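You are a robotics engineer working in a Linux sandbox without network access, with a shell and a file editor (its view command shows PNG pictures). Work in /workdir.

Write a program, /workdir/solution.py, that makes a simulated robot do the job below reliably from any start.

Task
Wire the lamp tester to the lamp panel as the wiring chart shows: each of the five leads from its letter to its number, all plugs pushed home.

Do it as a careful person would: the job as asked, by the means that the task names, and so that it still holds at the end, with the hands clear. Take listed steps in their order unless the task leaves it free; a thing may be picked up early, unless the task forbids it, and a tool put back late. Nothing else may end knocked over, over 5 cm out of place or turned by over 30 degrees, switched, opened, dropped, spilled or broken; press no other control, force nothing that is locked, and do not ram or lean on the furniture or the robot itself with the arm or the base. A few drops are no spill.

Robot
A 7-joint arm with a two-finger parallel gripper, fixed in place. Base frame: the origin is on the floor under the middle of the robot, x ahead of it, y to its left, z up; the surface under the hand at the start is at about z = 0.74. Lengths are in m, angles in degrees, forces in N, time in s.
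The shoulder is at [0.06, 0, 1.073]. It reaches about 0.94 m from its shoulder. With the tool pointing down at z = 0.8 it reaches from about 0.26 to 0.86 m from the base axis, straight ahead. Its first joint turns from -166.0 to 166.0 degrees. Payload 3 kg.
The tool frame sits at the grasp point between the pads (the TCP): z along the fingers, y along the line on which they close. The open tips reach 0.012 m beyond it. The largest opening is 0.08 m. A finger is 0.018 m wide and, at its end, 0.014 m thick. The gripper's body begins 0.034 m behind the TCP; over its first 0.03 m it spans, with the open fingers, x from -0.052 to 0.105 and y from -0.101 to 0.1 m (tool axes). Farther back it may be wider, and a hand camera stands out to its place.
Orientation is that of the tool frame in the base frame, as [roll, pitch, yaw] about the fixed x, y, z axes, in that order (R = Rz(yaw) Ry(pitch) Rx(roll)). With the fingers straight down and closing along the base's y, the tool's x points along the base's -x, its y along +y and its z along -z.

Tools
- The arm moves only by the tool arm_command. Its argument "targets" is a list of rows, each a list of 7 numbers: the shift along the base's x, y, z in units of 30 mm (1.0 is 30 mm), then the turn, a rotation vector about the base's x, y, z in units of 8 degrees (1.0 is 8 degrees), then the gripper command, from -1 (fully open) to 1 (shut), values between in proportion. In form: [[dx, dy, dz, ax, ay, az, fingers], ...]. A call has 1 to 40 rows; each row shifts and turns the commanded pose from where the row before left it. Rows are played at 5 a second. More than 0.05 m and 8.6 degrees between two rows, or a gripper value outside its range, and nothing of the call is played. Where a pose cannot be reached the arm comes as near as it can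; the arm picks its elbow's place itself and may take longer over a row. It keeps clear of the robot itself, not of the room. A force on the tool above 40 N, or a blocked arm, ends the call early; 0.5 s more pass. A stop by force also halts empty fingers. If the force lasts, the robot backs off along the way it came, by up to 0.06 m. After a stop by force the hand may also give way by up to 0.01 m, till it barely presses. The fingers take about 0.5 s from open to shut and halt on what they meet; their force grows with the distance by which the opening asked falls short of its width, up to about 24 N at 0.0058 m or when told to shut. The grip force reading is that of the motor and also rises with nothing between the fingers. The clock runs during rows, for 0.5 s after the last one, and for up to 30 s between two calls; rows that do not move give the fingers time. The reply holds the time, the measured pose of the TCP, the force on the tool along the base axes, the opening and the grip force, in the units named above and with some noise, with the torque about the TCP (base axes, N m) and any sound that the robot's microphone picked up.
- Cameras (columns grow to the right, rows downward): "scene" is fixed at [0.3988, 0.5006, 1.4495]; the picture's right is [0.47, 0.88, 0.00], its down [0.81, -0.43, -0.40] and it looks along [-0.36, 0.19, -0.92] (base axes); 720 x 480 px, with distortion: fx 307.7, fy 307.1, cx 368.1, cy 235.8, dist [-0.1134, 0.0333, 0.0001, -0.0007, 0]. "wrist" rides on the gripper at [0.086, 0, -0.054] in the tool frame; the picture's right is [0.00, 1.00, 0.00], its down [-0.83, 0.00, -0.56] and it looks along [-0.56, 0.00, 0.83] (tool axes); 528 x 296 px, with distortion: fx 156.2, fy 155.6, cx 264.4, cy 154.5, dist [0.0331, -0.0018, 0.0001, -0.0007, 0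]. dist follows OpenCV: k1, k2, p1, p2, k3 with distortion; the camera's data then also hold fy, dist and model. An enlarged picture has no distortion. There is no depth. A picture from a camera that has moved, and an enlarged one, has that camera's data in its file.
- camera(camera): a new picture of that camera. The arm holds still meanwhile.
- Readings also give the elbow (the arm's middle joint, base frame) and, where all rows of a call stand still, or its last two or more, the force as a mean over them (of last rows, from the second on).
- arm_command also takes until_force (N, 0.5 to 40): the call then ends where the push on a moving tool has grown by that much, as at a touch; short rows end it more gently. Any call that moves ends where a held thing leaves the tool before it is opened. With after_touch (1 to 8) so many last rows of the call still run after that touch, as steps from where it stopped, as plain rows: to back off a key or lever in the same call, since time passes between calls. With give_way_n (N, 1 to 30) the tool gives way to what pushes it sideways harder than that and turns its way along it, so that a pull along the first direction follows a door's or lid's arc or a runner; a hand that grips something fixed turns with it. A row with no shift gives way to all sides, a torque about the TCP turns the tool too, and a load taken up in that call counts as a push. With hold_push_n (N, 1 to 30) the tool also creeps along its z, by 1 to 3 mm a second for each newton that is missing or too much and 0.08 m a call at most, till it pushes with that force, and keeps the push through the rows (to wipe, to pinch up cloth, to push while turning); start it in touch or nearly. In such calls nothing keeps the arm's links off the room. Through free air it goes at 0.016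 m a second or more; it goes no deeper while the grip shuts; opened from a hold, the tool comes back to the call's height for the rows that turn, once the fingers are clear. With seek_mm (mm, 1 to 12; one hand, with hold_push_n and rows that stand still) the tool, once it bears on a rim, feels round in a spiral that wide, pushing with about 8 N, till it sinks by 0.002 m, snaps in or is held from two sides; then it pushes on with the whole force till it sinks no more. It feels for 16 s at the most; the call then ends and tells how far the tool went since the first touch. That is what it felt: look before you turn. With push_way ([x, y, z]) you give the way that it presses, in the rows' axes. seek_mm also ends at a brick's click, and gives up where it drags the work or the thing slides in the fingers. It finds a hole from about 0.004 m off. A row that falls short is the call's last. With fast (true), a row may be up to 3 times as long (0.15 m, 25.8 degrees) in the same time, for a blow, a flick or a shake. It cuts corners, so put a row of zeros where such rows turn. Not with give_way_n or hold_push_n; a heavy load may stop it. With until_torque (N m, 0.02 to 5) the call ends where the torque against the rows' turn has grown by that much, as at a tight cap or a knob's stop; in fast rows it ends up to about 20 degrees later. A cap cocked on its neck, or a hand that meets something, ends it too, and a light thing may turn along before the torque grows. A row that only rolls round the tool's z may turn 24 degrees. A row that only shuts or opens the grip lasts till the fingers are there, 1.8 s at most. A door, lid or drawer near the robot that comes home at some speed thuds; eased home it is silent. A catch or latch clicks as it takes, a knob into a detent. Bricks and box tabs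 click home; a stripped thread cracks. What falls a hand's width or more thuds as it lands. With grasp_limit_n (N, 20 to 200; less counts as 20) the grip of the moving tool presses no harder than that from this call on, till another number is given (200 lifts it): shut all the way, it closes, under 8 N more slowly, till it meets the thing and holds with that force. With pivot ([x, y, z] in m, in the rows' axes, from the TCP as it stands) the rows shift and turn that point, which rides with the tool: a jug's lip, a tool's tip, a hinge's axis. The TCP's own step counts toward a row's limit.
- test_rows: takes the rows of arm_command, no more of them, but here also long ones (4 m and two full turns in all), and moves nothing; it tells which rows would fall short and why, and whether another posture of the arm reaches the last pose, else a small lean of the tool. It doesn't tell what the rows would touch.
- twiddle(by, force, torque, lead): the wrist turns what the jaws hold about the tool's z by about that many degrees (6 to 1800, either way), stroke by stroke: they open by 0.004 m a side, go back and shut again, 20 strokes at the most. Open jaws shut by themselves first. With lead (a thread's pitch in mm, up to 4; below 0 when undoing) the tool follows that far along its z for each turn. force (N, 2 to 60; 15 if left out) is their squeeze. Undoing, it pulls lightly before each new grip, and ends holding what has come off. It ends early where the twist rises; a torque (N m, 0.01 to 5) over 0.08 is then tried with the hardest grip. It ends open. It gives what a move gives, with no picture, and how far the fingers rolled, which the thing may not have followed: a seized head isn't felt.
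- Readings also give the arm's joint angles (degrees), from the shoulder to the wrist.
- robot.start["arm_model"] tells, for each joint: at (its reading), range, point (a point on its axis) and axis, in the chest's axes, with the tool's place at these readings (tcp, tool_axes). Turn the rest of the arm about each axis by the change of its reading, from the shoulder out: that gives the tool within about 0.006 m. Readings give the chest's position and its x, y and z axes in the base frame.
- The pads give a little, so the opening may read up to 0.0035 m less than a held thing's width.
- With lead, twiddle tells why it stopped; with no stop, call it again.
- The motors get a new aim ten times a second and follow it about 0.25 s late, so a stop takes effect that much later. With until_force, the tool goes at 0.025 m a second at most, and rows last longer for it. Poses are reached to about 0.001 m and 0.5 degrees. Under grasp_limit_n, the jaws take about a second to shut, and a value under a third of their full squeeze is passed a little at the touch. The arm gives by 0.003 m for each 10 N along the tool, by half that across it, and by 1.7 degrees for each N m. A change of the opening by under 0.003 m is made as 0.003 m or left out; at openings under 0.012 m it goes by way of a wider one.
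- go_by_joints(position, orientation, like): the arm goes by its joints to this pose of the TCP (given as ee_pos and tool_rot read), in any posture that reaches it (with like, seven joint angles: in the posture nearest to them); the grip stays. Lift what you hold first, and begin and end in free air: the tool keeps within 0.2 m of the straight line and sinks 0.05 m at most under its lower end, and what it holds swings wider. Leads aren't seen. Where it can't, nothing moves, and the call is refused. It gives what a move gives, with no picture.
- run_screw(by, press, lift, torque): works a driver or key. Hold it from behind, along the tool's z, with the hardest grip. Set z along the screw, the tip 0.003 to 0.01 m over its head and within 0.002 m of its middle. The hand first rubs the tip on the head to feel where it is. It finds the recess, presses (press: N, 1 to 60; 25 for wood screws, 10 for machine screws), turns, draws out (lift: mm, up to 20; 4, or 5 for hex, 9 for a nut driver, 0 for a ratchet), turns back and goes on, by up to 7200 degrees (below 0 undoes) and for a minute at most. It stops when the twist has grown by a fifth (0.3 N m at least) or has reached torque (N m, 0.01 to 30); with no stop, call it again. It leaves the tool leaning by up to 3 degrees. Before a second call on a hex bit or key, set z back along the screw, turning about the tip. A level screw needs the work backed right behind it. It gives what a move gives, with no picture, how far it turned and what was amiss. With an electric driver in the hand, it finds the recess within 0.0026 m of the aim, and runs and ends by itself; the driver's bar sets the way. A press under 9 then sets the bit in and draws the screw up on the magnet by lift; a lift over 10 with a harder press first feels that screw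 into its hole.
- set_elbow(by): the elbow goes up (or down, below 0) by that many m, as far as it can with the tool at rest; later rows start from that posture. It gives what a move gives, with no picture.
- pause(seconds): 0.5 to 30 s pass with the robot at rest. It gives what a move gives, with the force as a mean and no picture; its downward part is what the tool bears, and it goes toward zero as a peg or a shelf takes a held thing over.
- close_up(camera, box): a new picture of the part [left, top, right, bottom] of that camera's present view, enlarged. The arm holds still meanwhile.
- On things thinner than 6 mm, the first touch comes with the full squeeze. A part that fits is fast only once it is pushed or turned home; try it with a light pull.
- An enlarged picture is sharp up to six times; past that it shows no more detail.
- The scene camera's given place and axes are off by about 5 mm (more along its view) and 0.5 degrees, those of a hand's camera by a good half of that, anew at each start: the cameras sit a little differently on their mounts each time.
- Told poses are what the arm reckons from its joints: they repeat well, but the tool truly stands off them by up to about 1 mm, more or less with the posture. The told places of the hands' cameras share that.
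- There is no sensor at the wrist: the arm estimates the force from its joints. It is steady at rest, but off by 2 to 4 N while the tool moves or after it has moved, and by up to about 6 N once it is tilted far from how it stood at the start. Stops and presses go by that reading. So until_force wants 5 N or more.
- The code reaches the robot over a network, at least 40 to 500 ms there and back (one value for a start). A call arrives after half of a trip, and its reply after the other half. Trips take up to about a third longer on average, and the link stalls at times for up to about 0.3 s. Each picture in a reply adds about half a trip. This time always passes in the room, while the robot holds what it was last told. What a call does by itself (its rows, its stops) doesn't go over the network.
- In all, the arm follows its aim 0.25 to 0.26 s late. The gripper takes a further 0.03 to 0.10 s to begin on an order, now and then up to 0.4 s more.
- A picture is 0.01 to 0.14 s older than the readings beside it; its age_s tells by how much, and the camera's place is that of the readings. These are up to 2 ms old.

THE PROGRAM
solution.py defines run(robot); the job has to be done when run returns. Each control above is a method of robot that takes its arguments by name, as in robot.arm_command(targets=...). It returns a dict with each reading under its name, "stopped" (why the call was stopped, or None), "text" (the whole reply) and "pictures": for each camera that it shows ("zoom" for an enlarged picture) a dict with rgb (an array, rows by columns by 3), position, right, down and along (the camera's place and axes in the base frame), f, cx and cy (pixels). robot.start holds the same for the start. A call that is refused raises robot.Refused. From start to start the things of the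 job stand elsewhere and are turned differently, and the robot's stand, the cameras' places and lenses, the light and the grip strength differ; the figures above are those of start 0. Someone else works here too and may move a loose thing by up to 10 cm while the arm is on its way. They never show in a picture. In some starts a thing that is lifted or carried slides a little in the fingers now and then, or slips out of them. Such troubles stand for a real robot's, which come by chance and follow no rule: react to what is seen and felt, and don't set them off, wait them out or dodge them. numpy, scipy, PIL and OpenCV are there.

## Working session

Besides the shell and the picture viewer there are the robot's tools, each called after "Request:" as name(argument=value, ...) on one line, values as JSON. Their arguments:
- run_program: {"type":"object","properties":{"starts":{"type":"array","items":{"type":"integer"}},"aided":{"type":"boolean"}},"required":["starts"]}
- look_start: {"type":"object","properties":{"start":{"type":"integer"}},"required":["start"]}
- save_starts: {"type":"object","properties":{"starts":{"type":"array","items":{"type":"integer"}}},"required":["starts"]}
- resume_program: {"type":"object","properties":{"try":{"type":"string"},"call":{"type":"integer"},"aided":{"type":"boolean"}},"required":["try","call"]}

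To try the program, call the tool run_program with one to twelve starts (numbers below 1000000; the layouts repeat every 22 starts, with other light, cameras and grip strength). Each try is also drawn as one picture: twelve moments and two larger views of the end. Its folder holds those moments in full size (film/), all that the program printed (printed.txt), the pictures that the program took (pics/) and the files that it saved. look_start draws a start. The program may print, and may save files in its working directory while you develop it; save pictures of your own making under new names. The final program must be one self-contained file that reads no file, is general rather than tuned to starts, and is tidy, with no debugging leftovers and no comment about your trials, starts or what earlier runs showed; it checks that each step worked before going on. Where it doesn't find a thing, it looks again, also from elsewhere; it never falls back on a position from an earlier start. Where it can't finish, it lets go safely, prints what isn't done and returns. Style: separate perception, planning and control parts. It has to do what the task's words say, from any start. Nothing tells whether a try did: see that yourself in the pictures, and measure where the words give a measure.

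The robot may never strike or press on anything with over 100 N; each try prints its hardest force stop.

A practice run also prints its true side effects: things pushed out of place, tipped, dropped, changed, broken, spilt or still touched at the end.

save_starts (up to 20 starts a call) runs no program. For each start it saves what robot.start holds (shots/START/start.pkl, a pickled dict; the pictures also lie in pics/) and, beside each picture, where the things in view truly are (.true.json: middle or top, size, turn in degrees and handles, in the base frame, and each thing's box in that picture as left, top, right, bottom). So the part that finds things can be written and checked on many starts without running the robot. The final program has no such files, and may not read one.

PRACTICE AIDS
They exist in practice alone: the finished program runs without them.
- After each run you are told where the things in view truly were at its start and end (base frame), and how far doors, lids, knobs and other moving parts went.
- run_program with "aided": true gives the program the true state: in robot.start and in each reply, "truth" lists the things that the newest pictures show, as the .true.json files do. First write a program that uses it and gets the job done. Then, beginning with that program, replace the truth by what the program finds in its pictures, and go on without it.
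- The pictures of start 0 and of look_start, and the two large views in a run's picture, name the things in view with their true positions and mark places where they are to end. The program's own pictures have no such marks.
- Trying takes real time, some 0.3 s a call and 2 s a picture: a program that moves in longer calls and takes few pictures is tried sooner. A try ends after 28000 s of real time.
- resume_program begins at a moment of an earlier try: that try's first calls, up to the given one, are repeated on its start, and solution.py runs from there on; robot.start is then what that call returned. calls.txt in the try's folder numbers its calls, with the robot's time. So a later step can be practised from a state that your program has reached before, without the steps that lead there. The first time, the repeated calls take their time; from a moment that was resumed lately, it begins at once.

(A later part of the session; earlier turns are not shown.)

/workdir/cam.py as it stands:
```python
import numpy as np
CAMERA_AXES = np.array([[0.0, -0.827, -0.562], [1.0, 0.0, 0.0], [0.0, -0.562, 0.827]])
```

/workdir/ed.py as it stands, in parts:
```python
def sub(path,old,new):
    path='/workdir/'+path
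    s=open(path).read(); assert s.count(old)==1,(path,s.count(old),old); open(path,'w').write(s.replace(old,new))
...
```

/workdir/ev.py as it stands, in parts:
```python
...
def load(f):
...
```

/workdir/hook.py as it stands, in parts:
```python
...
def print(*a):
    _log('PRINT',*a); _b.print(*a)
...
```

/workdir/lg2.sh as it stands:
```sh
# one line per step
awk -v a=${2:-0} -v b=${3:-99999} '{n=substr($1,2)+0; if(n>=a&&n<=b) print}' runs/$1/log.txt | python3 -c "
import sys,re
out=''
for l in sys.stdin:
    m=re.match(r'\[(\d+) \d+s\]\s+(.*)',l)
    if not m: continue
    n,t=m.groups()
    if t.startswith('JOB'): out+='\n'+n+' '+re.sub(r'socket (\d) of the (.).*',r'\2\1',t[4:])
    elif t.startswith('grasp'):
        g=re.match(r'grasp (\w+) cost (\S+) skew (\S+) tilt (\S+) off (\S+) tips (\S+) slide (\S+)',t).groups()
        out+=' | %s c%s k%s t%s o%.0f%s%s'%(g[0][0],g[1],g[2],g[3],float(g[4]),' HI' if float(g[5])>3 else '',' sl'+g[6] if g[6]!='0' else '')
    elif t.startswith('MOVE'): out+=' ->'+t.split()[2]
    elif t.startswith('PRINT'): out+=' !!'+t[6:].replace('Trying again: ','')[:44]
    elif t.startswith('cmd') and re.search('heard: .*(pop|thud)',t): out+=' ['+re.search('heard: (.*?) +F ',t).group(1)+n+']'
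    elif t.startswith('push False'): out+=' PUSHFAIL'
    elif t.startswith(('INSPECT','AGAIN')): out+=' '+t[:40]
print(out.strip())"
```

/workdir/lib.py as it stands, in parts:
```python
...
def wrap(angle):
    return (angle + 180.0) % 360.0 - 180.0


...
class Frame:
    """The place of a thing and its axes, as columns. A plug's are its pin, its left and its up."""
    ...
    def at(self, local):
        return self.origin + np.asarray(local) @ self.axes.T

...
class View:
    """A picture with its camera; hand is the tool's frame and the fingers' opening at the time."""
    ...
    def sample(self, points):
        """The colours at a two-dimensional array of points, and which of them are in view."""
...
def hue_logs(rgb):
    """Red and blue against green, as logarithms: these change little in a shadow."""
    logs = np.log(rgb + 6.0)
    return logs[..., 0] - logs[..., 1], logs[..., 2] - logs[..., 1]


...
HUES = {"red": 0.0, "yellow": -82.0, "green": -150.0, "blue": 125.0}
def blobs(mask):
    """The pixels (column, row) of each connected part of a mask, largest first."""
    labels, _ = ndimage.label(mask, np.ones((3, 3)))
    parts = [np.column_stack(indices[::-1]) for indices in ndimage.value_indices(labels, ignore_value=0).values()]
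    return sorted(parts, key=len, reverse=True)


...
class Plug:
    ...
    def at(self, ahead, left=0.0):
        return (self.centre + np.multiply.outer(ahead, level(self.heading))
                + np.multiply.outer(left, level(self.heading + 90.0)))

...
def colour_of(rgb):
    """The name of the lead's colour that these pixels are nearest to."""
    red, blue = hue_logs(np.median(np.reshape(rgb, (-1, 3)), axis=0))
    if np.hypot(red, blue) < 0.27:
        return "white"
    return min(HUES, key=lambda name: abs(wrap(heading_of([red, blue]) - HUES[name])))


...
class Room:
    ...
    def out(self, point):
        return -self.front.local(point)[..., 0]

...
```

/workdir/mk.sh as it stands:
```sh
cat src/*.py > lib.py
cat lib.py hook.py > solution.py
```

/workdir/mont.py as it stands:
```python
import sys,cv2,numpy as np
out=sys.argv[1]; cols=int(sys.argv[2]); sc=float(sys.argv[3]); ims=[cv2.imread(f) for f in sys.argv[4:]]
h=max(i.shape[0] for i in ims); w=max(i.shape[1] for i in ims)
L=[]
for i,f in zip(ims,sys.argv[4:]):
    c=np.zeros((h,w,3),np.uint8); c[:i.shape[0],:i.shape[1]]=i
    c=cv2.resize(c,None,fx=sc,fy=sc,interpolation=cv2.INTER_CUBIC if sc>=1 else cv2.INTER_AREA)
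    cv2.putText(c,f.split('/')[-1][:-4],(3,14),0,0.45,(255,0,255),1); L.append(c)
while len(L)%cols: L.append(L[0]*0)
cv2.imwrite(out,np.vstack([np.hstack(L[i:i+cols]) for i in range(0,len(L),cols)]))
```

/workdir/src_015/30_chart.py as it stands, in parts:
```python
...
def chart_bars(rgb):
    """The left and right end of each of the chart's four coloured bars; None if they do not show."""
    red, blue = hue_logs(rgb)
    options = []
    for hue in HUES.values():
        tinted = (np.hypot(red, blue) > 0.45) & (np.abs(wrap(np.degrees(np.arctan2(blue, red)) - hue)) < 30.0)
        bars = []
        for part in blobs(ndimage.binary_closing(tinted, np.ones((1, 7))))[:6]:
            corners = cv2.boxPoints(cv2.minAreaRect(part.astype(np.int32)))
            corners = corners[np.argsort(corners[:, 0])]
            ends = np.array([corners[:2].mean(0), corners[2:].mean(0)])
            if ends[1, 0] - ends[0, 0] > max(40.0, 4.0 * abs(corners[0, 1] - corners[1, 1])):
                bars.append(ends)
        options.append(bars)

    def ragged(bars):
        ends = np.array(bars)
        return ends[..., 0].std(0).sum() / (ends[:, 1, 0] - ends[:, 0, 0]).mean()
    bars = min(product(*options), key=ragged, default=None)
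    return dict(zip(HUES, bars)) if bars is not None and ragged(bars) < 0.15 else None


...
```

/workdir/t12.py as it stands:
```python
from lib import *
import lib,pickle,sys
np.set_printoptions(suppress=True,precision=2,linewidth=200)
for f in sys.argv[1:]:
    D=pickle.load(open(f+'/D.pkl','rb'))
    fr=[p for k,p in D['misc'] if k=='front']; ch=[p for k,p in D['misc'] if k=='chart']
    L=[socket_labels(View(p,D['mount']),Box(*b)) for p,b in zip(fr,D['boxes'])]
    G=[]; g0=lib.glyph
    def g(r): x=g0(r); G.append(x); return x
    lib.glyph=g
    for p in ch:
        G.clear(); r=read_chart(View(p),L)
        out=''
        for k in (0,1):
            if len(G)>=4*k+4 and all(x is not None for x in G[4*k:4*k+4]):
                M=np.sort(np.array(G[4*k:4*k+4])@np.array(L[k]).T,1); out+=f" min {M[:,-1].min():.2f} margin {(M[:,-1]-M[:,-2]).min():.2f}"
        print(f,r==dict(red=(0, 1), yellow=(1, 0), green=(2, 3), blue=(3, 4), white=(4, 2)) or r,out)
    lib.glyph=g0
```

View /workdir/v/a.png

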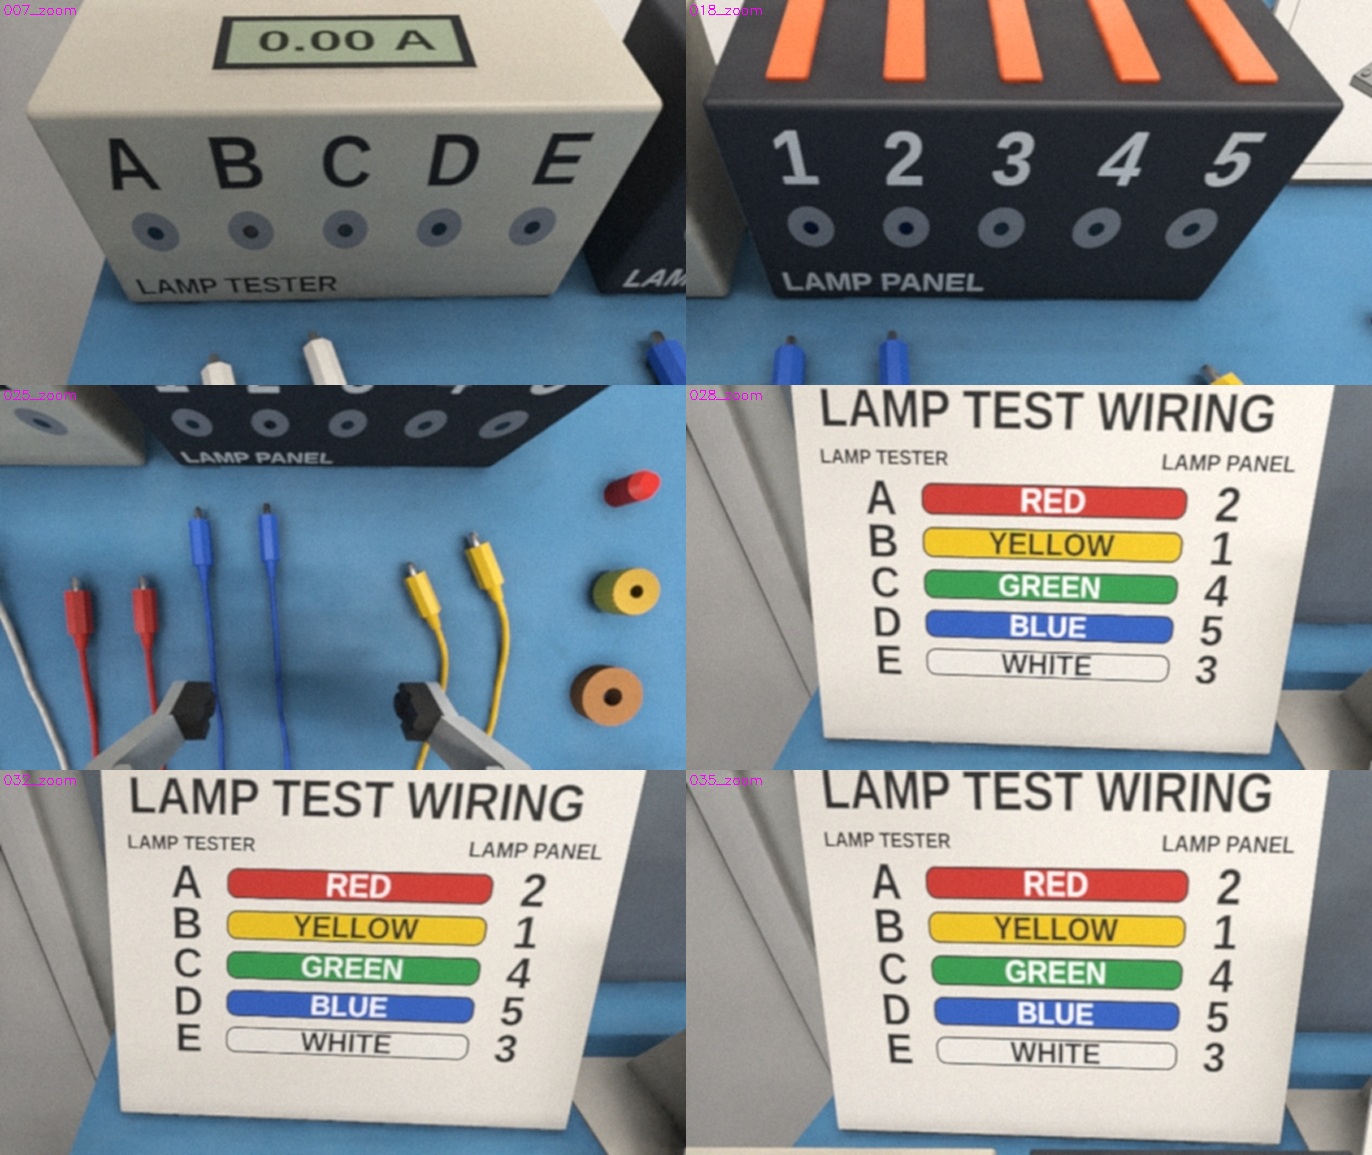

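```bash
cd /workdir; python3 - <<'E'
from lib import *
import pickle
D=pickle.load(open('runs/018_start5/D.pkl','rb'))
for k,p in D['misc']:
    if k=='chart':
        rgb=np.float32(p['rgb']); red,blue=hue_logs(rgb); L=[]
        for n,hue in HUES.items():
            tinted = (np.hypot(red, blue) > 0.45) & (np.abs(wrap(np.degrees(np.arctan2(blue, red)) - hue)) < 30.0)
            print(n,[(len(b),b.min(0),b.max(0)) for b in blobs(ndimage.binary_closing(tinted, np.ones((1, 7))))[:4]])
            L.append(tinted*255)
        cv2.imwrite('v/a.png',np.vstack([np.hstack(L[:2]),np.hstack(L[2:])]).astype(np.uint8))
        print()
E
```

```text
red [(4142, array([182,  76]), array([384, 102]))]
yellow [(4364, array([183, 110]), array([381, 135]))]
green [(3137, array([184, 143]), array([376, 167]))]
blue [(6376, array([ 71, 240]), array([472, 295])), (2650, array([461, 185]), array([524, 232])), (1277, array([300, 177]), array([373, 197])), (1198, array([185, 174]), array([257, 194]))]

red [(3986, array([176,  76]), array([378, 102]))]
yellow [(4177, array([175, 109]), array([373, 134]))]
green [(2968, array([175, 140]), array([368, 164])), (15, array([261, 143]), array([266, 146]))]
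blue [(9230, array([ 57, 212]), array([462, 295])), (3157, array([452, 164]), array([524, 218])), (1205, array([290, 174]), array([363, 193])), (1156, array([175, 170]), array([247, 189]))]

red [(4246, array([185,  75]), array([385, 100]))]
yellow [(4467, array([187, 109]), array([383, 135]))]
green [(3122, array([190, 143]), array([380, 168])), (20, array([273, 145]), array([279, 149])), (4, array([292, 146]), array([293, 147]))]
blue [(2190, array([466, 203]), array([524, 243])), (2006, array([ 86, 257]), array([382, 295])), (1287, array([305, 178]), array([378, 198])), (1217, array([192, 176]), array([263, 195]))]
```

```bash
cd /workdir; cat ed.py; python3 - <<'E'
from ed import *
sub('src/30_chart.py','''        bars = []
        for part in blobs(ndimage.binary_closing(tinted, np.ones((1, 7))))[:6]:
            corners''','''        bars = []
        for part in (part for gap in (7, 31, 61) for part in blobs(ndimage.binary_closing(tinted, np.ones((1, gap))))[:4]):
            corners''')
E
sh mk.sh; time python3 t12.py runs/018_start5 runs/018_start1 runs/018_start16 runs/018_start3 runs/018_start4 runs/018_start6 runs/018_start7 runs/018_start8 runs/015_start0 runs/015_start2; ls runs/018_start16/pics | grep png | sed -n 45,75p | tr '\n' ' '; ls runs/018_start16/*.png | tr '\n' ' '
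```

```text
def sub(path,old,new):
    path='/workdir/'+path
    s=open(path).read(); assert s.count(old)==1,(path,s.count(old),old); open(path,'w').write(s.replace(old,new))
def between(path,a,b,new):
    path='/workdir/'+path
    s=open(path).read(); i=s.index(a); j=s.index(b,i) if b else len(s); open(path,'w').write(s[:i]+new+s[j:])
289_zoom.png 301_zoom.png 310_zoom.png 319_zoom.png 322_zoom.png 334_zoom.png 338_zoom.png 347_zoom.png 359_zoom.png 362_zoom.png 365_zoom.png 378_zoom.png 381_zoom.png 394_zoom.png 397_zoom.png 412_zoom.png 415_zoom.png 428_zoom.png 431_zoom.png 444_zoom.png 456_zoom.png 459_zoom.png 462_zoom.png 468_zoom.png 471_zoom.png 478_zoom.png 481_zoom.png 484_zoom.png 490_zoom.png 493_zoom.png 496_zoom.png runs/018_start16/c034.png runs/018_start16/c060.png runs/018_start16/c089.png runs/018_start16/c115.png runs/018_start16/c141.png runs/018_start16/c160.png runs/018_start16/c184.png runs/018_start16/c209.png runs/018_start16/c228.png runs/018_start16/c252.png runs/018_start16/c283.png runs/018_start16/c298.png runs/018_start16/c324.png runs/018_start16/c339.png runs/018_start16/c354.png runs/018_start16/c371.png runs/018_start16/c386.png runs/018_start16/film.png runs/018_start16/s031.png runs/018_start16/s057.png runs/018_start16/s086.png runs/018_start16/s112.png runs/018_start16/s138.png runs/018_start16/s157.png runs/018_start16/s181.png runs/018_start16/s206.png runs/018_start16/s225.png runs/018_start16/s249.png runs/018_start16/s280.png runs/018_start16/s295.png runs/018_start16/s321.png runs/018_start16/s336.png runs/018_start16/s351.png runs/018_start16/s368.png runs/018_start16/s383.png runs/018_start16/s413.png runs/018_start16/s422.png runs/018_start16/s431.png runs/018_start16/s434.png runs/018_start16/s443.png runs/018_start16/s446.png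 runs/018_start16/s455.png runs/018_start16/s464.png runs/018_start16/s473.png runs/018_start16/s482.png runs/018_start16/s491.png runs/018_start16/s500.png runs/018_start16/s509.png runs/018_start16/s512.png runs/018_start16/s521.png runs/018_start16/s524.png runs/018_start16/s533.png runs/018_start16/s542.png Traceback (most recent call last):
  File "/workdir/t12.py", line 7, in <module>
    L=[socket_labels(View(p,D['mount']),Box(*b)) for p,b in zip(fr,D['boxes'])]
                                                                   ~^^^^^^^^^
KeyError: 'boxes'

real	0m0.567s
user	0m0.722s
sys	0m0.044s
```

```bash
cd /workdir; python3 - <<'E'
from ed import *
sub('t12.py',"    L=[socket_labels","    if 'boxes' in D: L=[socket_labels")
E
time python3 t12.py runs/018_start1 runs/018_start5 runs/018_start16 runs/018_start3 runs/018_start4 runs/018_start6 runs/018_start7 runs/018_start8 runs/015_start0 runs/015_start2; ls runs/018_start16/pics | grep png | sort -n | sed -n 20,50p | tr '\n' ' '; R=runs/018_start16; python3 mont.py v/a.png 3 0.95 $R/s249.png $R/c252.png $R/pics/259_zoom.png $R/pics/263_zoom.png $R/pics/270_zoom.png $R/s280.png $R/pics/282_zoom.png $R/c283.png $R/s295.png
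```

```text
runs/018_start1 True  min 0.99 margin 0.31 min 0.97 margin 0.40
runs/018_start5 True  min 0.98 margin 0.29 min 0.97 margin 0.38
runs/018_start5 True  min 0.98 margin 0.29 min 0.98 margin 0.39
runs/018_start5 True  min 0.99 margin 0.31 min 0.97 margin 0.39
runs/018_start16 True  min 0.98 margin 0.32 min 0.98 margin 0.43
runs/018_start3 True  min 0.98 margin 0.33 min 0.98 margin 0.40
runs/018_start4 True  min 0.98 margin 0.29 min 0.98 margin 0.42
runs/018_start6 True  min 0.99 margin 0.32 min 0.99 margin 0.40
runs/018_start7 True  min 0.98 margin 0.31 min 0.97 margin 0.41
runs/018_start8 True  min 0.99 margin 0.29 min 0.96 margin 0.39
runs/015_start0 True  min 0.99 margin 0.30 min 0.98 margin 0.44
runs/015_start2 True  min 0.99 margin 0.32 min 0.97 margin 0.39
103_zoom.png 107_zoom.png 121_zoom.png 130_zoom.png 134_zoom.png 137_zoom.png 150_zoom.png 160_zoom.png 163_zoom.png 167_zoom.png 185_zoom.png 188_zoom.png 198_zoom.png 208_zoom.png 211_zoom.png 215_zoom.png 228_zoom.png 235_zoom.png 239_zoom.png 242_zoom.png 259_zoom.png 263_zoom.png 270_zoom.png 282_zoom.png 285_zoom.png 289_zoom.png 301_zoom.png 310_zoom.png 319_zoom.png 322_zoom.png 334_zoom.png 
real	0m2.095s
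user	0m2.031s
sys	0m0.233s
```

View /workdir/v/a.png

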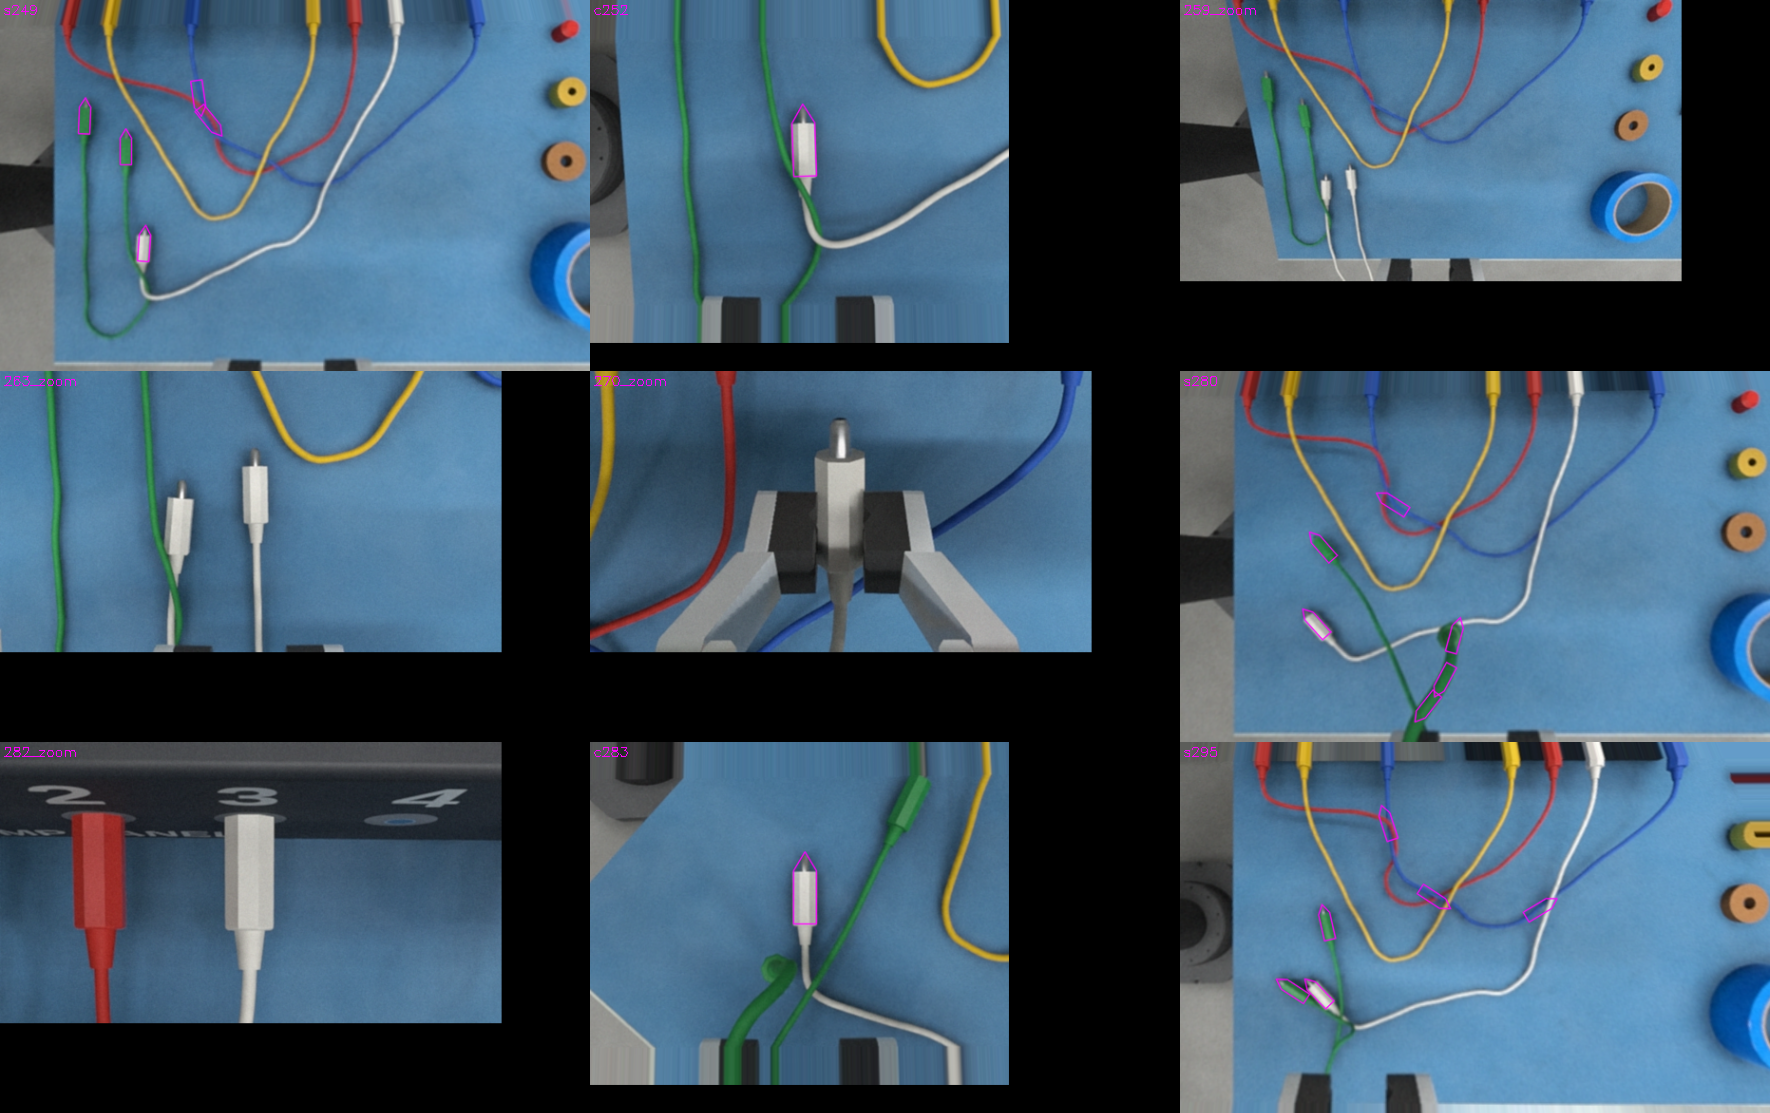

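```bash
cd /workdir; R=runs/018_start16; python3 mont.py v/a.png 3 1.1 $R/pics/285_zoom.png $R/pics/289_zoom.png $R/pics/301_zoom.png $R/pics/310_zoom.png $R/pics/319_zoom.png $R/pics/322_zoom.png $R/s206.png $R/c209.png $R/s225.png; sed -n 255,285p $R/calls.txt | cut -c1-150
```

```text
255 408.4 s arm_command
256 409.3 s arm_command
257 410.3 s arm_command
258 411.3 s arm_command
259 412.2 s arm_command
260 414.0 s arm_command
261 415.0 s arm_command
262 419.6 s arm_command
263 420.3 s arm_command
264 420.4 s close_up
265 422.6 s arm_command
266 423.6 s arm_command
267 424.6 s arm_command
268 425.6 s arm_command
269 426.6 s arm_command
270 433.0 s arm_command
271 433.9 s arm_command
272 434.0 s close_up
273 438.9 s arm_command
274 440.8 s arm_command
275 441.6 s arm_command
276 443.4 s arm_command
277 444.1 s arm_command
278 446.5 s arm_command
279 447.3 s arm_command
280 447.3 s close_up
281 452.1 s arm_command
282 452.9 s arm_command
283 452.9 s close_up
284 455.1 s test_rows
285 456.8 s arm_command
```

View /workdir/v/a.png

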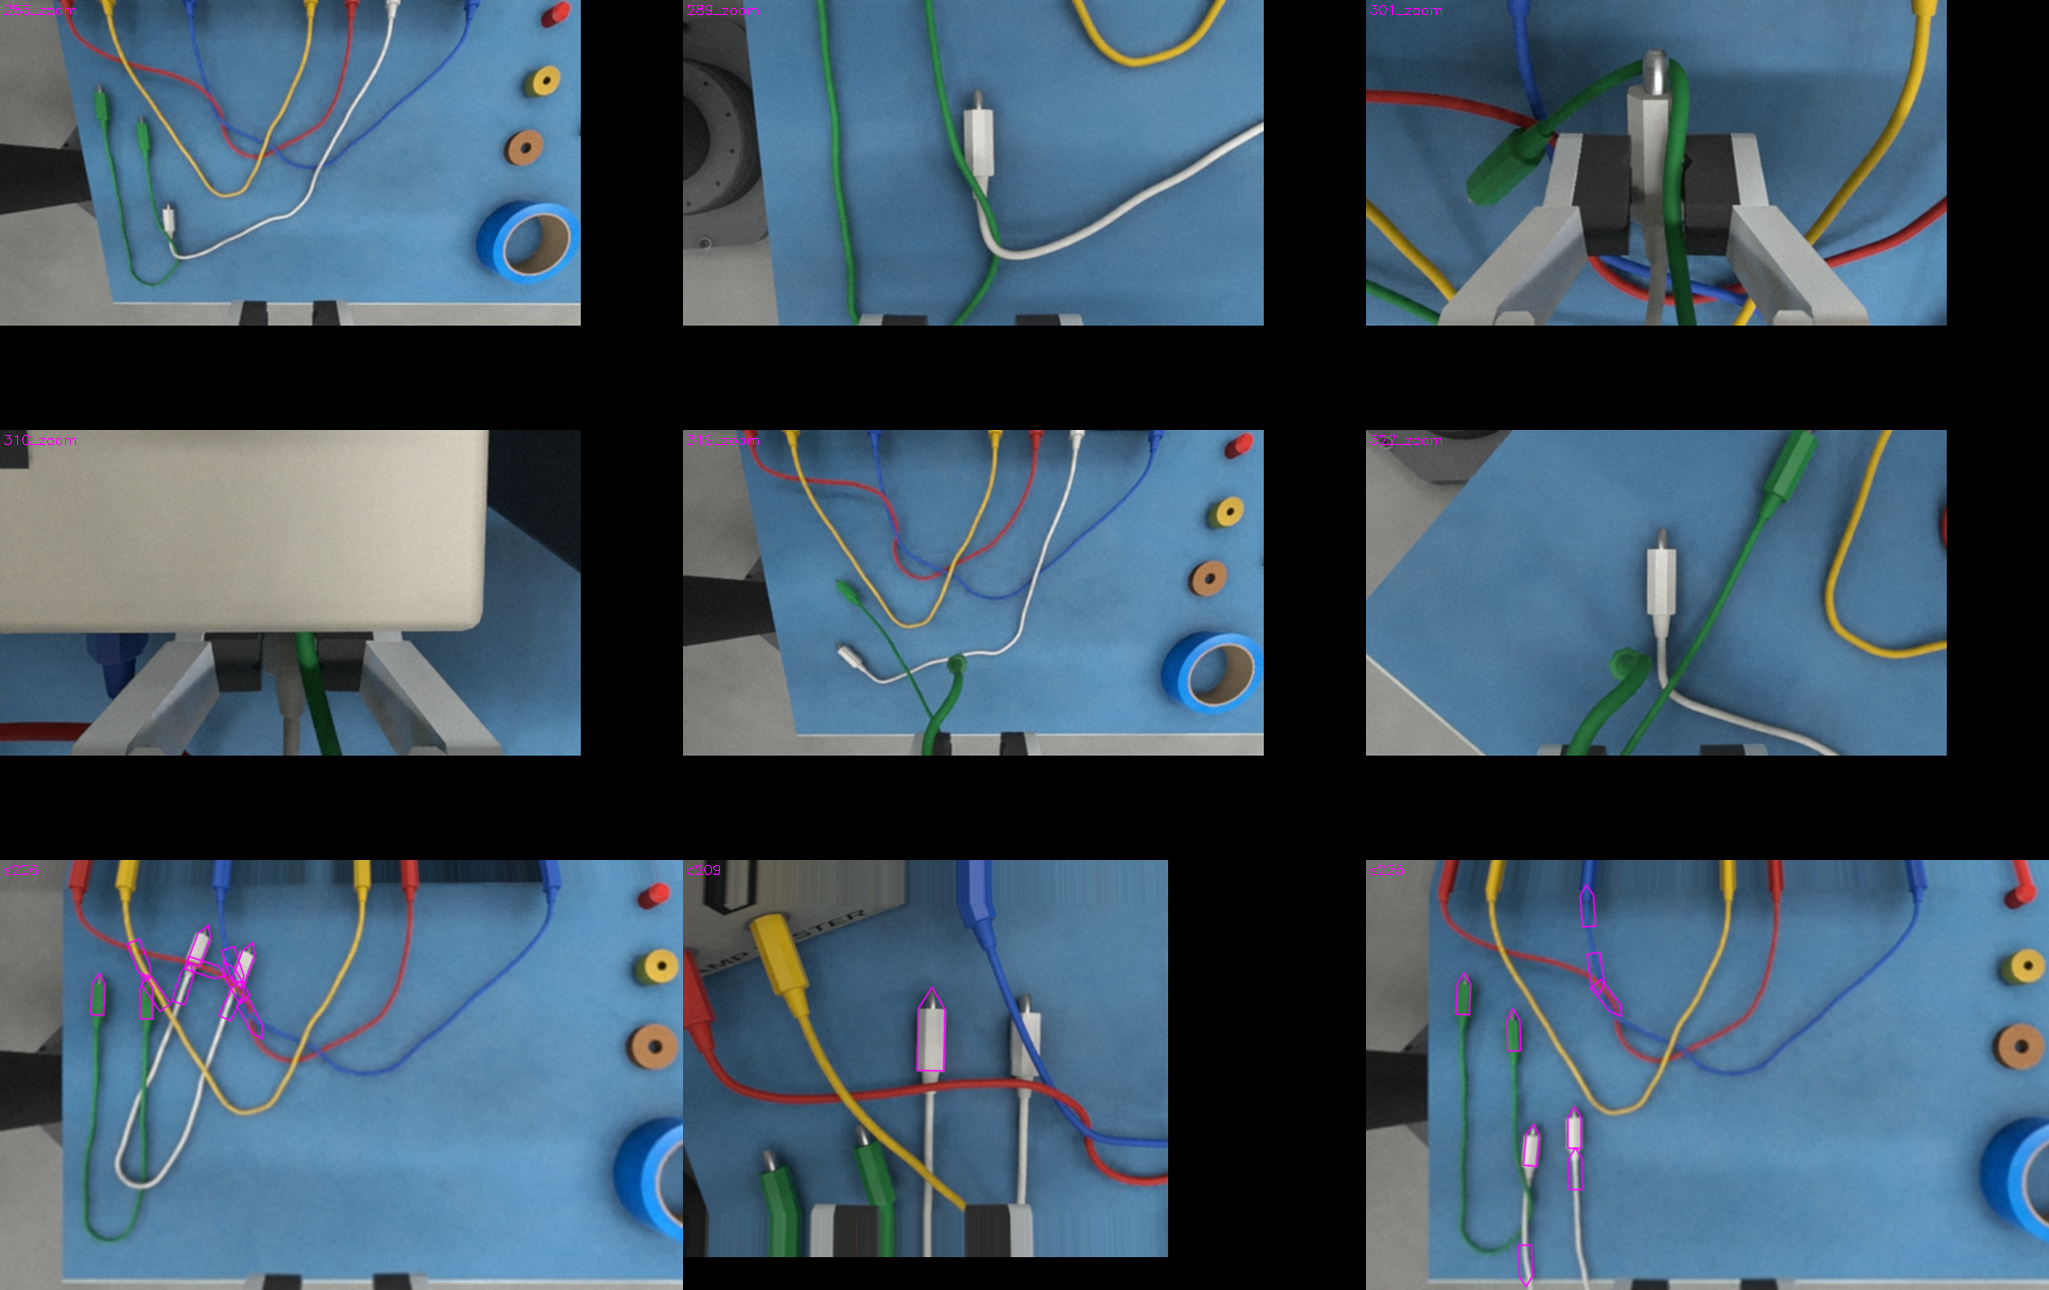

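```bash
cd /workdir; for f in runs/01[0-8]_start*/log.txt; do awk -v f=$f '/snap/{s=1} /push (True|False)/{ if(!s) print f,$0; else n++; s=0} END{print f,"snaps",n}' $f; done | grep -v snaps | cut -c1-170; cat runs/01[0-8]_start*/log.txt | grep -c 'push True'; grep -B3 "not held properly" runs/018_start*/log.txt | cut -c1-170; cat t18.py t19.py t15.py
```

```text
183
runs/018_start1/log.txt-[212 391s] JOB red(26,223)h5s0.91 CLEAR
runs/018_start1/log.txt-[215 397s]  close red(27,222)h5s1.00 (array([-0.8, -0. , -0.6]), 0, 90)
runs/018_start1/log.txt-[216 397s]  grasp CORD cost 0.45 skew -0 tilt 0 off -64.0 tips 0.4 slide 0 draw 0.008
runs/018_start1/log.txt:[224 412s] PRINT Trying again: the red lead is not held properly.
--
runs/018_start1/log.txt-[230 420s] JOB red(26,223)h6s0.91 CLEAR
runs/018_start1/log.txt-[233 427s]  close red(27,222)h6s1.00 (array([-0.9,  0.3, -0.6]), 0, 90)
runs/018_start1/log.txt-[234 427s]  grasp CORD cost 0.45 skew -180 tilt 0 off -64.0 tips 0.4 slide 0 draw 0.008
runs/018_start1/log.txt:[242 446s] PRINT Trying again: the red lead is not held properly.
--
runs/018_start8/log.txt-[232 476s] JOB red(10,166)h-26s0.91 CLEAR
runs/018_start8/log.txt-[235 485s]  close red(11,166)h-25s1.00 (array([-0.8, -0.3, -0.7]), 0, 90)
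runs/018_start8/log.txt-[236 485s]  grasp CORD cost 0.47 skew -0 tilt 0 off -72.0 tips 0.4 slide 0 draw 0.008
runs/018_start8/log.txt:[244 501s] PRINT Trying again: the red lead is not held properly.
from ev import *
ims=[]
for a in sys.argv[1:]:
    f,n,c=a.split(':')
    for m,room,mk,_,cell in load('runs/'+f):
        if m==int(n) and cell==.001:
            b=mk(); im=np.clip(b.rgb,0,255).astype(np.uint8)[:,:,::-1].copy()
            im[b.cord_gaps(c)<.0005]=(255,0,255); im[b.foreign]=(0,0,0); im[~b.seen]//=2
            for p in b.plugs(c)[:2]:
                g=Grasps(room,b,p,[])
                cv2.polylines(im,[np.round(b.sheet.cells(g.cord)).astype(np.int32)],False,(255,255,0),1)
                print(a,round(room.right(p.centre)*1000+113),round(room.out(p.centre)*1000),'snug',room.snugness(b,b.cord_gaps(c),p.at(TRAIL),room.filled),b.read(b.cord_gaps(c),p.at(TRAIL)).round(3),len(g.cord))
            cv2.putText(im,a,(3,14),0,.45,(255,0,255),1); ims.append(im)
while len(ims)%2: ims.append(ims[0]*0)
cv2.imwrite('v/a.png',np.vstack([np.hstack(ims[i:i+2]) for i in range(0,len(ims),2)]))
from ev import *
import solution as S
f,n,c=sys.argv[1].split(':'); n=int(n)
M=list(load('runs/'+f))
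for (m,room,mk,_,cell),(n2,_,mk2,_,cell2) in zip(M,M[1:]):
    if m==n:
        S._S['room']=room; b=mk(); P=Planner(room); j=P.next_job(b); print(S._pl(j.plug),j.socket and j.socket.name)
        near=mk2(); pl=[p for p in near.plugs(j.plug.colour) if np.linalg.norm(p.centre-j.plug.centre)<.02][0]
        print(S._pl(pl))
        wide=Grasps(room,b,replace(pl,centre=b.shown(pl.centre)),[]); sp=Spots(room,b,j); print(len(wide.cord))
        for g in list(wide.for_dragging())[::3]:
            r=sp.best(g); print(S._gr(g),round(g.opening,3),r and (round(r[0],2),S._sd(r[1].frame.at(g.held.origin))))
        print([ (S._gr(g),p is not None) for g,p in P.ways(j,b,near,pl)[:3]])
"""Replays the planner's choices on recorded survey + close pairs."""
from ev import *
import solution as S
f=sys.argv[1]; want=[int(x) for x in sys.argv[2:]]
M=list(load('runs/'+f))
for (n,room,mk,_,cell),(n2,_,mk2,_,cell2) in zip(M,M[1:]):
    if cell==.001 and cell2<.001 and (not want or n in want):
        t=time.time(); b=mk(); P=Planner(room); j=P.next_job(b); t1=time.time()-t; near=mk2(); S._S['room']=room
        if j is None: print(n,'no job'); continue
        c=[p for p in near.plugs(j.plug.colour) if np.linalg.norm(p.centre-j.plug.centre)<.02]
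        if c: pl=c[0]
        else: pl,near=j.plug,b
        t=time.time(); W=P.ways(j,b,near,pl); g,ps=W[0] if W else (None,None)
        print(n,S._pl(j.plug),j.socket.name if j.socket else 'CLEAR','' if c else '(wide)',g and S._gr(g),g and 'slide %.0f draw %.0f'%(np.linalg.norm(g.entry.position-g.pose.position)*1000,g.draw*1000),ps and S._sd(ps.frame.at(g.held.origin))+' hand '+S._sd(ps.position),f'{t1:.1f}+{time.time()-t:.1f}s')
```

```bash
cd /workdir; for f in runs/01[0-8]_start*/log.txt; do awk -v f=$f '/grasp CORD/{c=1} /grasp body/{c=0} /took w/{ if(c) printf "%s ",$5} END{print f}' $f; done | grep '^0'; python3 mont.py v/a.png 4 0.9 runs/018_start1/s212.png runs/018_start1/c215.png runs/018_start1/s230.png runs/018_start1/s248.png runs/018_start8/s232.png runs/018_start8/c235.png runs/018_start8/s250.png runs/018_start8/s186.png; sh lg2.sh 018_start1 200; sh lg2.sh 018_start8 150
```

```text
0.0026 0.0026 0.0022 runs/014_start0/log.txt
0.0016 runs/014_start1/log.txt
0.0028 0.0022 0.0022 runs/014_start16/log.txt
0.0027 0.0024 0.0021 runs/014_start7/log.txt
0.0024 0.0026 runs/015_start0/log.txt
0.0018 0.0026 0.0018 0.0013 runs/015_start1/log.txt
0.002 runs/015_start16/log.txt
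0.002 0.0014 runs/015_start2/log.txt
0.0017 0.0029 0.0019 runs/015_start3/log.txt
0.0024 0.0024 runs/015_start7/log.txt
0.002 0.0013 runs/016_start2/log.txt
0.002 0.0016 0.0023 0.0023 runs/017_start2/log.txt
0.0018 runs/018_start1/log.txt
0.002 0.0017 runs/018_start16/log.txt
0.0023 0.0021 0.0023 runs/018_start3/log.txt
0.0018 0.0019 0.0019 0.0015 0.0019 0.0016 runs/018_start4/log.txt
0.0022 0.0022 0.0022 0.002 0.0022 0.0022 runs/018_start6/log.txt
0.0024 0.0024 0.0024 0.0018 runs/018_start7/log.txt
0.0019 0.0018 0.0018 0.0021 0.0014 runs/018_start8/log.txt
->(93,230)
212 red(26,223)h5s0.91 CLEAR | C c0.45 k-0 t0 o-64 !!the red lead is not held properly.
230 red(26,223)h6s0.91 CLEAR | C c0.45 k-180 t0 o-64 !!the red lead is not held properly.
248 red(98,233)h-10s0.92 p2 | b c0.00 k0 t29 o-6
274 red(17,217)h75s0.92 t1 | b c0.00 k0 t29 o-6
296 yellow(295,59)h-29s0.92 t2 | b c4.86 k0 t29 o-6 HI [pop308] INSPECT False
351 yellow(320,87)h-70s0.94 p1 | b c0.37 k36 t38 o-11
381 blue(97,106)h-79s0.75 p5 | b c1.74 k160 t0 o0 HI ->(133,100)
400 blue(128,106)h-35s0.91 p5 | b c0.96 k0 t29 o-11 HI INSPECT True !!All five leads are plugged in as the chart s
158 green(-25,137)h70s0.88 t3 | b c0.00 k0 t29 o-6
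186 red(15,51)h-20s0.80 CLEAR !!the red plug is not where it was seen.
195 red(16,51)h-20s0.80 CLEAR !!the red plug is not where it was seen.
204 red(34,52)h-28s0.82 CLEAR !!the red plug is not where it was seen.
213 red(36,53)h-26s0.83 CLEAR | C c0.54 k168 t0 o-189 ->(-7,160)
232 red(10,166)h-26s0.91 CLEAR | C c0.47 k-0 t0 o-72 !!the red lead is not held properly.
250 red(9,165)h-25s0.91 CLEAR | C c0.46 k179 t0 o-72 ->(-7,200)
269 red(35,182)h-23s0.93 CLEAR | C c0.45 k178 t0 o-64 ->(33,220)
288 red(-9,199)h-34s0.91 t1 | b c0.09 k12 t29 o-6
312 red(34,219)h-32s0.94 p2 | b c0.00 k0 t29 o-6
337 yellow(321,69)h18s0.80 CLEAR | C c0.69 k-20 t25 o-40 ->(323,110)
362 yellow(278,83)h18s0.74 t2 | C c0.50 k-10 t0 o-132 ->(283,140)
380 yellow(281,141)h15s0.92 t2 | b c0.00 k0 t29 o-6
408 yellow(318,107)h-90s0.93 p1 | b c0.82 k-180 t0 o0 HI ->(283,140)
423 yellow(286,129)h-36s0.94 p1 | b c0.17 k12 t29 o-8 INSPECT True !!All five leads are plugged in as the chart s
```

View /workdir/v/a.png

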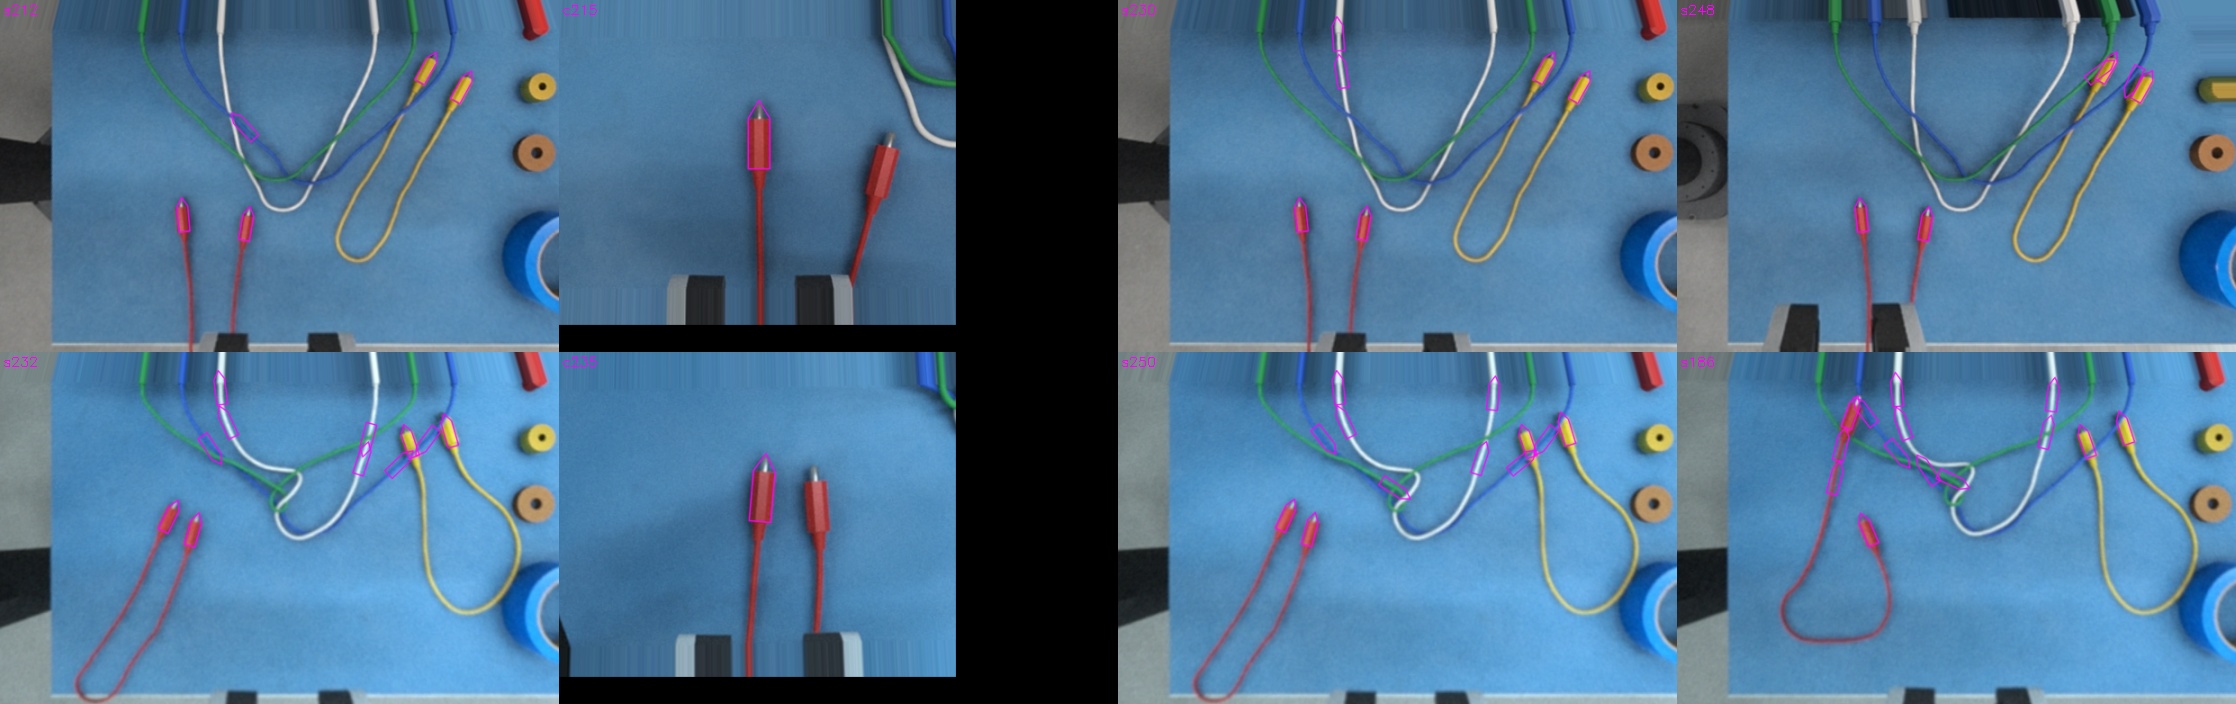

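```bash
cd /workdir; cat ev.py | head -30; cat > t20.py <<'E'
from lib import *
import pickle,sys,glob
np.set_printoptions(suppress=True,precision=2,linewidth=200)
for f in sorted(glob.glob('runs/01[58]_start*/D.pkl')):
    D=pickle.load(open(f,'rb')); out=[]
    for n,pic,o,ax,spans,r,t in D['gauge']:
        if spans[0]!=0.009: continue
        v=View(pic,D['mount']); pl=Frame(o,ax)
        along,across=np.meshgrid(np.linspace(-0.011,0.004,16),np.linspace(-0.004,0.004,9))
        rgb=v.sample(pl.at(np.stack([along,across,0*along+0.006],-1)))[0].reshape(-1,3)
        names=[colour_of(p) for p in rgb]; c=Counter(names); top=c.most_common(1)[0]
        out.append(f"{top[0][0]}{1-top[1]/len(names):.2f}")
    print(f[5:-6],' '.join(out))
E
python3 t20.py
```

```text
"""Plug detection against truth over recorded maps."""
from lib import *
from cam import *
import pickle,sys,glob,time
CH=dict(red=(0, 1), yellow=(1, 0), green=(2, 3), blue=(3, 4), white=(4, 2))
def load(f):
    D=pickle.load(open(f+'/D.pkl','rb')); boxes=[Box(*b) for b in D['boxes']]
    for n,p,h,sh,filled,hue,truth in D['maps']:
        sockets=[Socket(nm+str(k+1),Frame.level(b.socket(k),b.heading),c) for c,ix in CH.items() for nm,b,k in zip('TP',boxes,ix)]
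        for s,x in zip(sockets,filled): s.filled=x
        room=Room(boxes,sockets,np.array([.06,0,1.073]))
        if sh[4]==.001: sh=(room.spot(.02,.175,CORD_RADIUS),sh[1],sh[2],(310,195),.001)
        S=Sheet(sh[0],sh[1],sh[2],2*sh[3][0]*sh[4],2*sh[3][1]*sh[4],sh[4])
        def mk(p=p,h=h,S=S,room=room,hue=hue): return BenchMap(View(p,D['mount'],(Frame(h[0],h[1]),h[2])),S,room,hue)
        yield n,room,mk,truth,sh[4]
def one(a):
    f,lim=a; out=[]
    for n,room,mk,truth,cell in load(f):
        if n>lim or not truth: continue
        m=mk()
        for c in COLOURS:
            if all(s.filled for s in room.ends(c)): continue
            T=[t for t in truth if t['name']==c+' plug' and t['centre'][2]<0.765]
            P=m.plugs(c)[:sum(not s.filled for s in room.ends(c))]; used=set()
            for t in T:
                x=np.array(t['centre']); 
                if not m.read(ndimage.minimum_filter(m.seen,int(.03/cell)),x[None])[0]>.5: continue
                if cell<.001 and np.linalg.norm((x-m.sheet.middle)[:2])>.05: continue
                d=[np.linalg.norm((p.centre-x)[:2]) for p in P]
                if d and min(d)<.007:
015_start0 g0.00 g0.00 r0.01 r0.00 y0.03 y0.05 b0.00 b0.00 w0.01 w0.00
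015_start1 b0.00 b0.00 w0.01 w0.01 r0.00 r0.00 g0.01 g0.01 r0.00 g0.00 r0.03 y0.00 y0.00
015_start16 y0.00 y0.00 b0.00 b0.00 g0.00 g0.00 r0.01 r0.01 w0.00
015_start2 r0.00 r0.00 w0.00 w0.00 y0.01 y0.02 g0.00 g0.00 b0.00 b0.00
015_start3 b0.00 b0.00 r0.00 r0.00 b0.00 w0.00 w0.00 g0.05 r0.00 g0.00 y0.01 y0.06
015_start7 r0.00 r0.00 b0.00 b0.00 w0.00 w0.00 g0.00 g0.00 y0.01 y0.00 b0.00 b0.00
018_start1 b0.00 b0.00 w0.00 w0.00 g0.00 g0.00 r0.00 r0.00 y0.48 y0.08 b0.00
018_start16 b0.00 b0.00 r0.00 r0.00 y0.01 y0.11 w0.00 w0.33 w0.12 w0.26 g0.00
018_start3 r0.00 r0.01 b0.00 b0.00 w0.00 w0.00 g0.01 g0.01 y0.01 y0.03
018_start4 b0.00 b0.00 w0.00 w0.00 g0.00 g0.00 y0.00 y0.11 r0.00 r0.00
018_start5 
018_start6 y0.01 y0.05 r0.01 r0.00 b0.00 b0.01 g0.00 g0.00 w0.00 w0.45 y0.00
018_start7 r0.02 r0.00 b0.00 b0.00 w0.00 w0.00 g0.00 g0.01 y0.01 y0.06
018_start8 b0.00 b0.00 w0.00 w0.00 g0.00 g0.00 r0.05 r0.00 y0.00 y0.01
```

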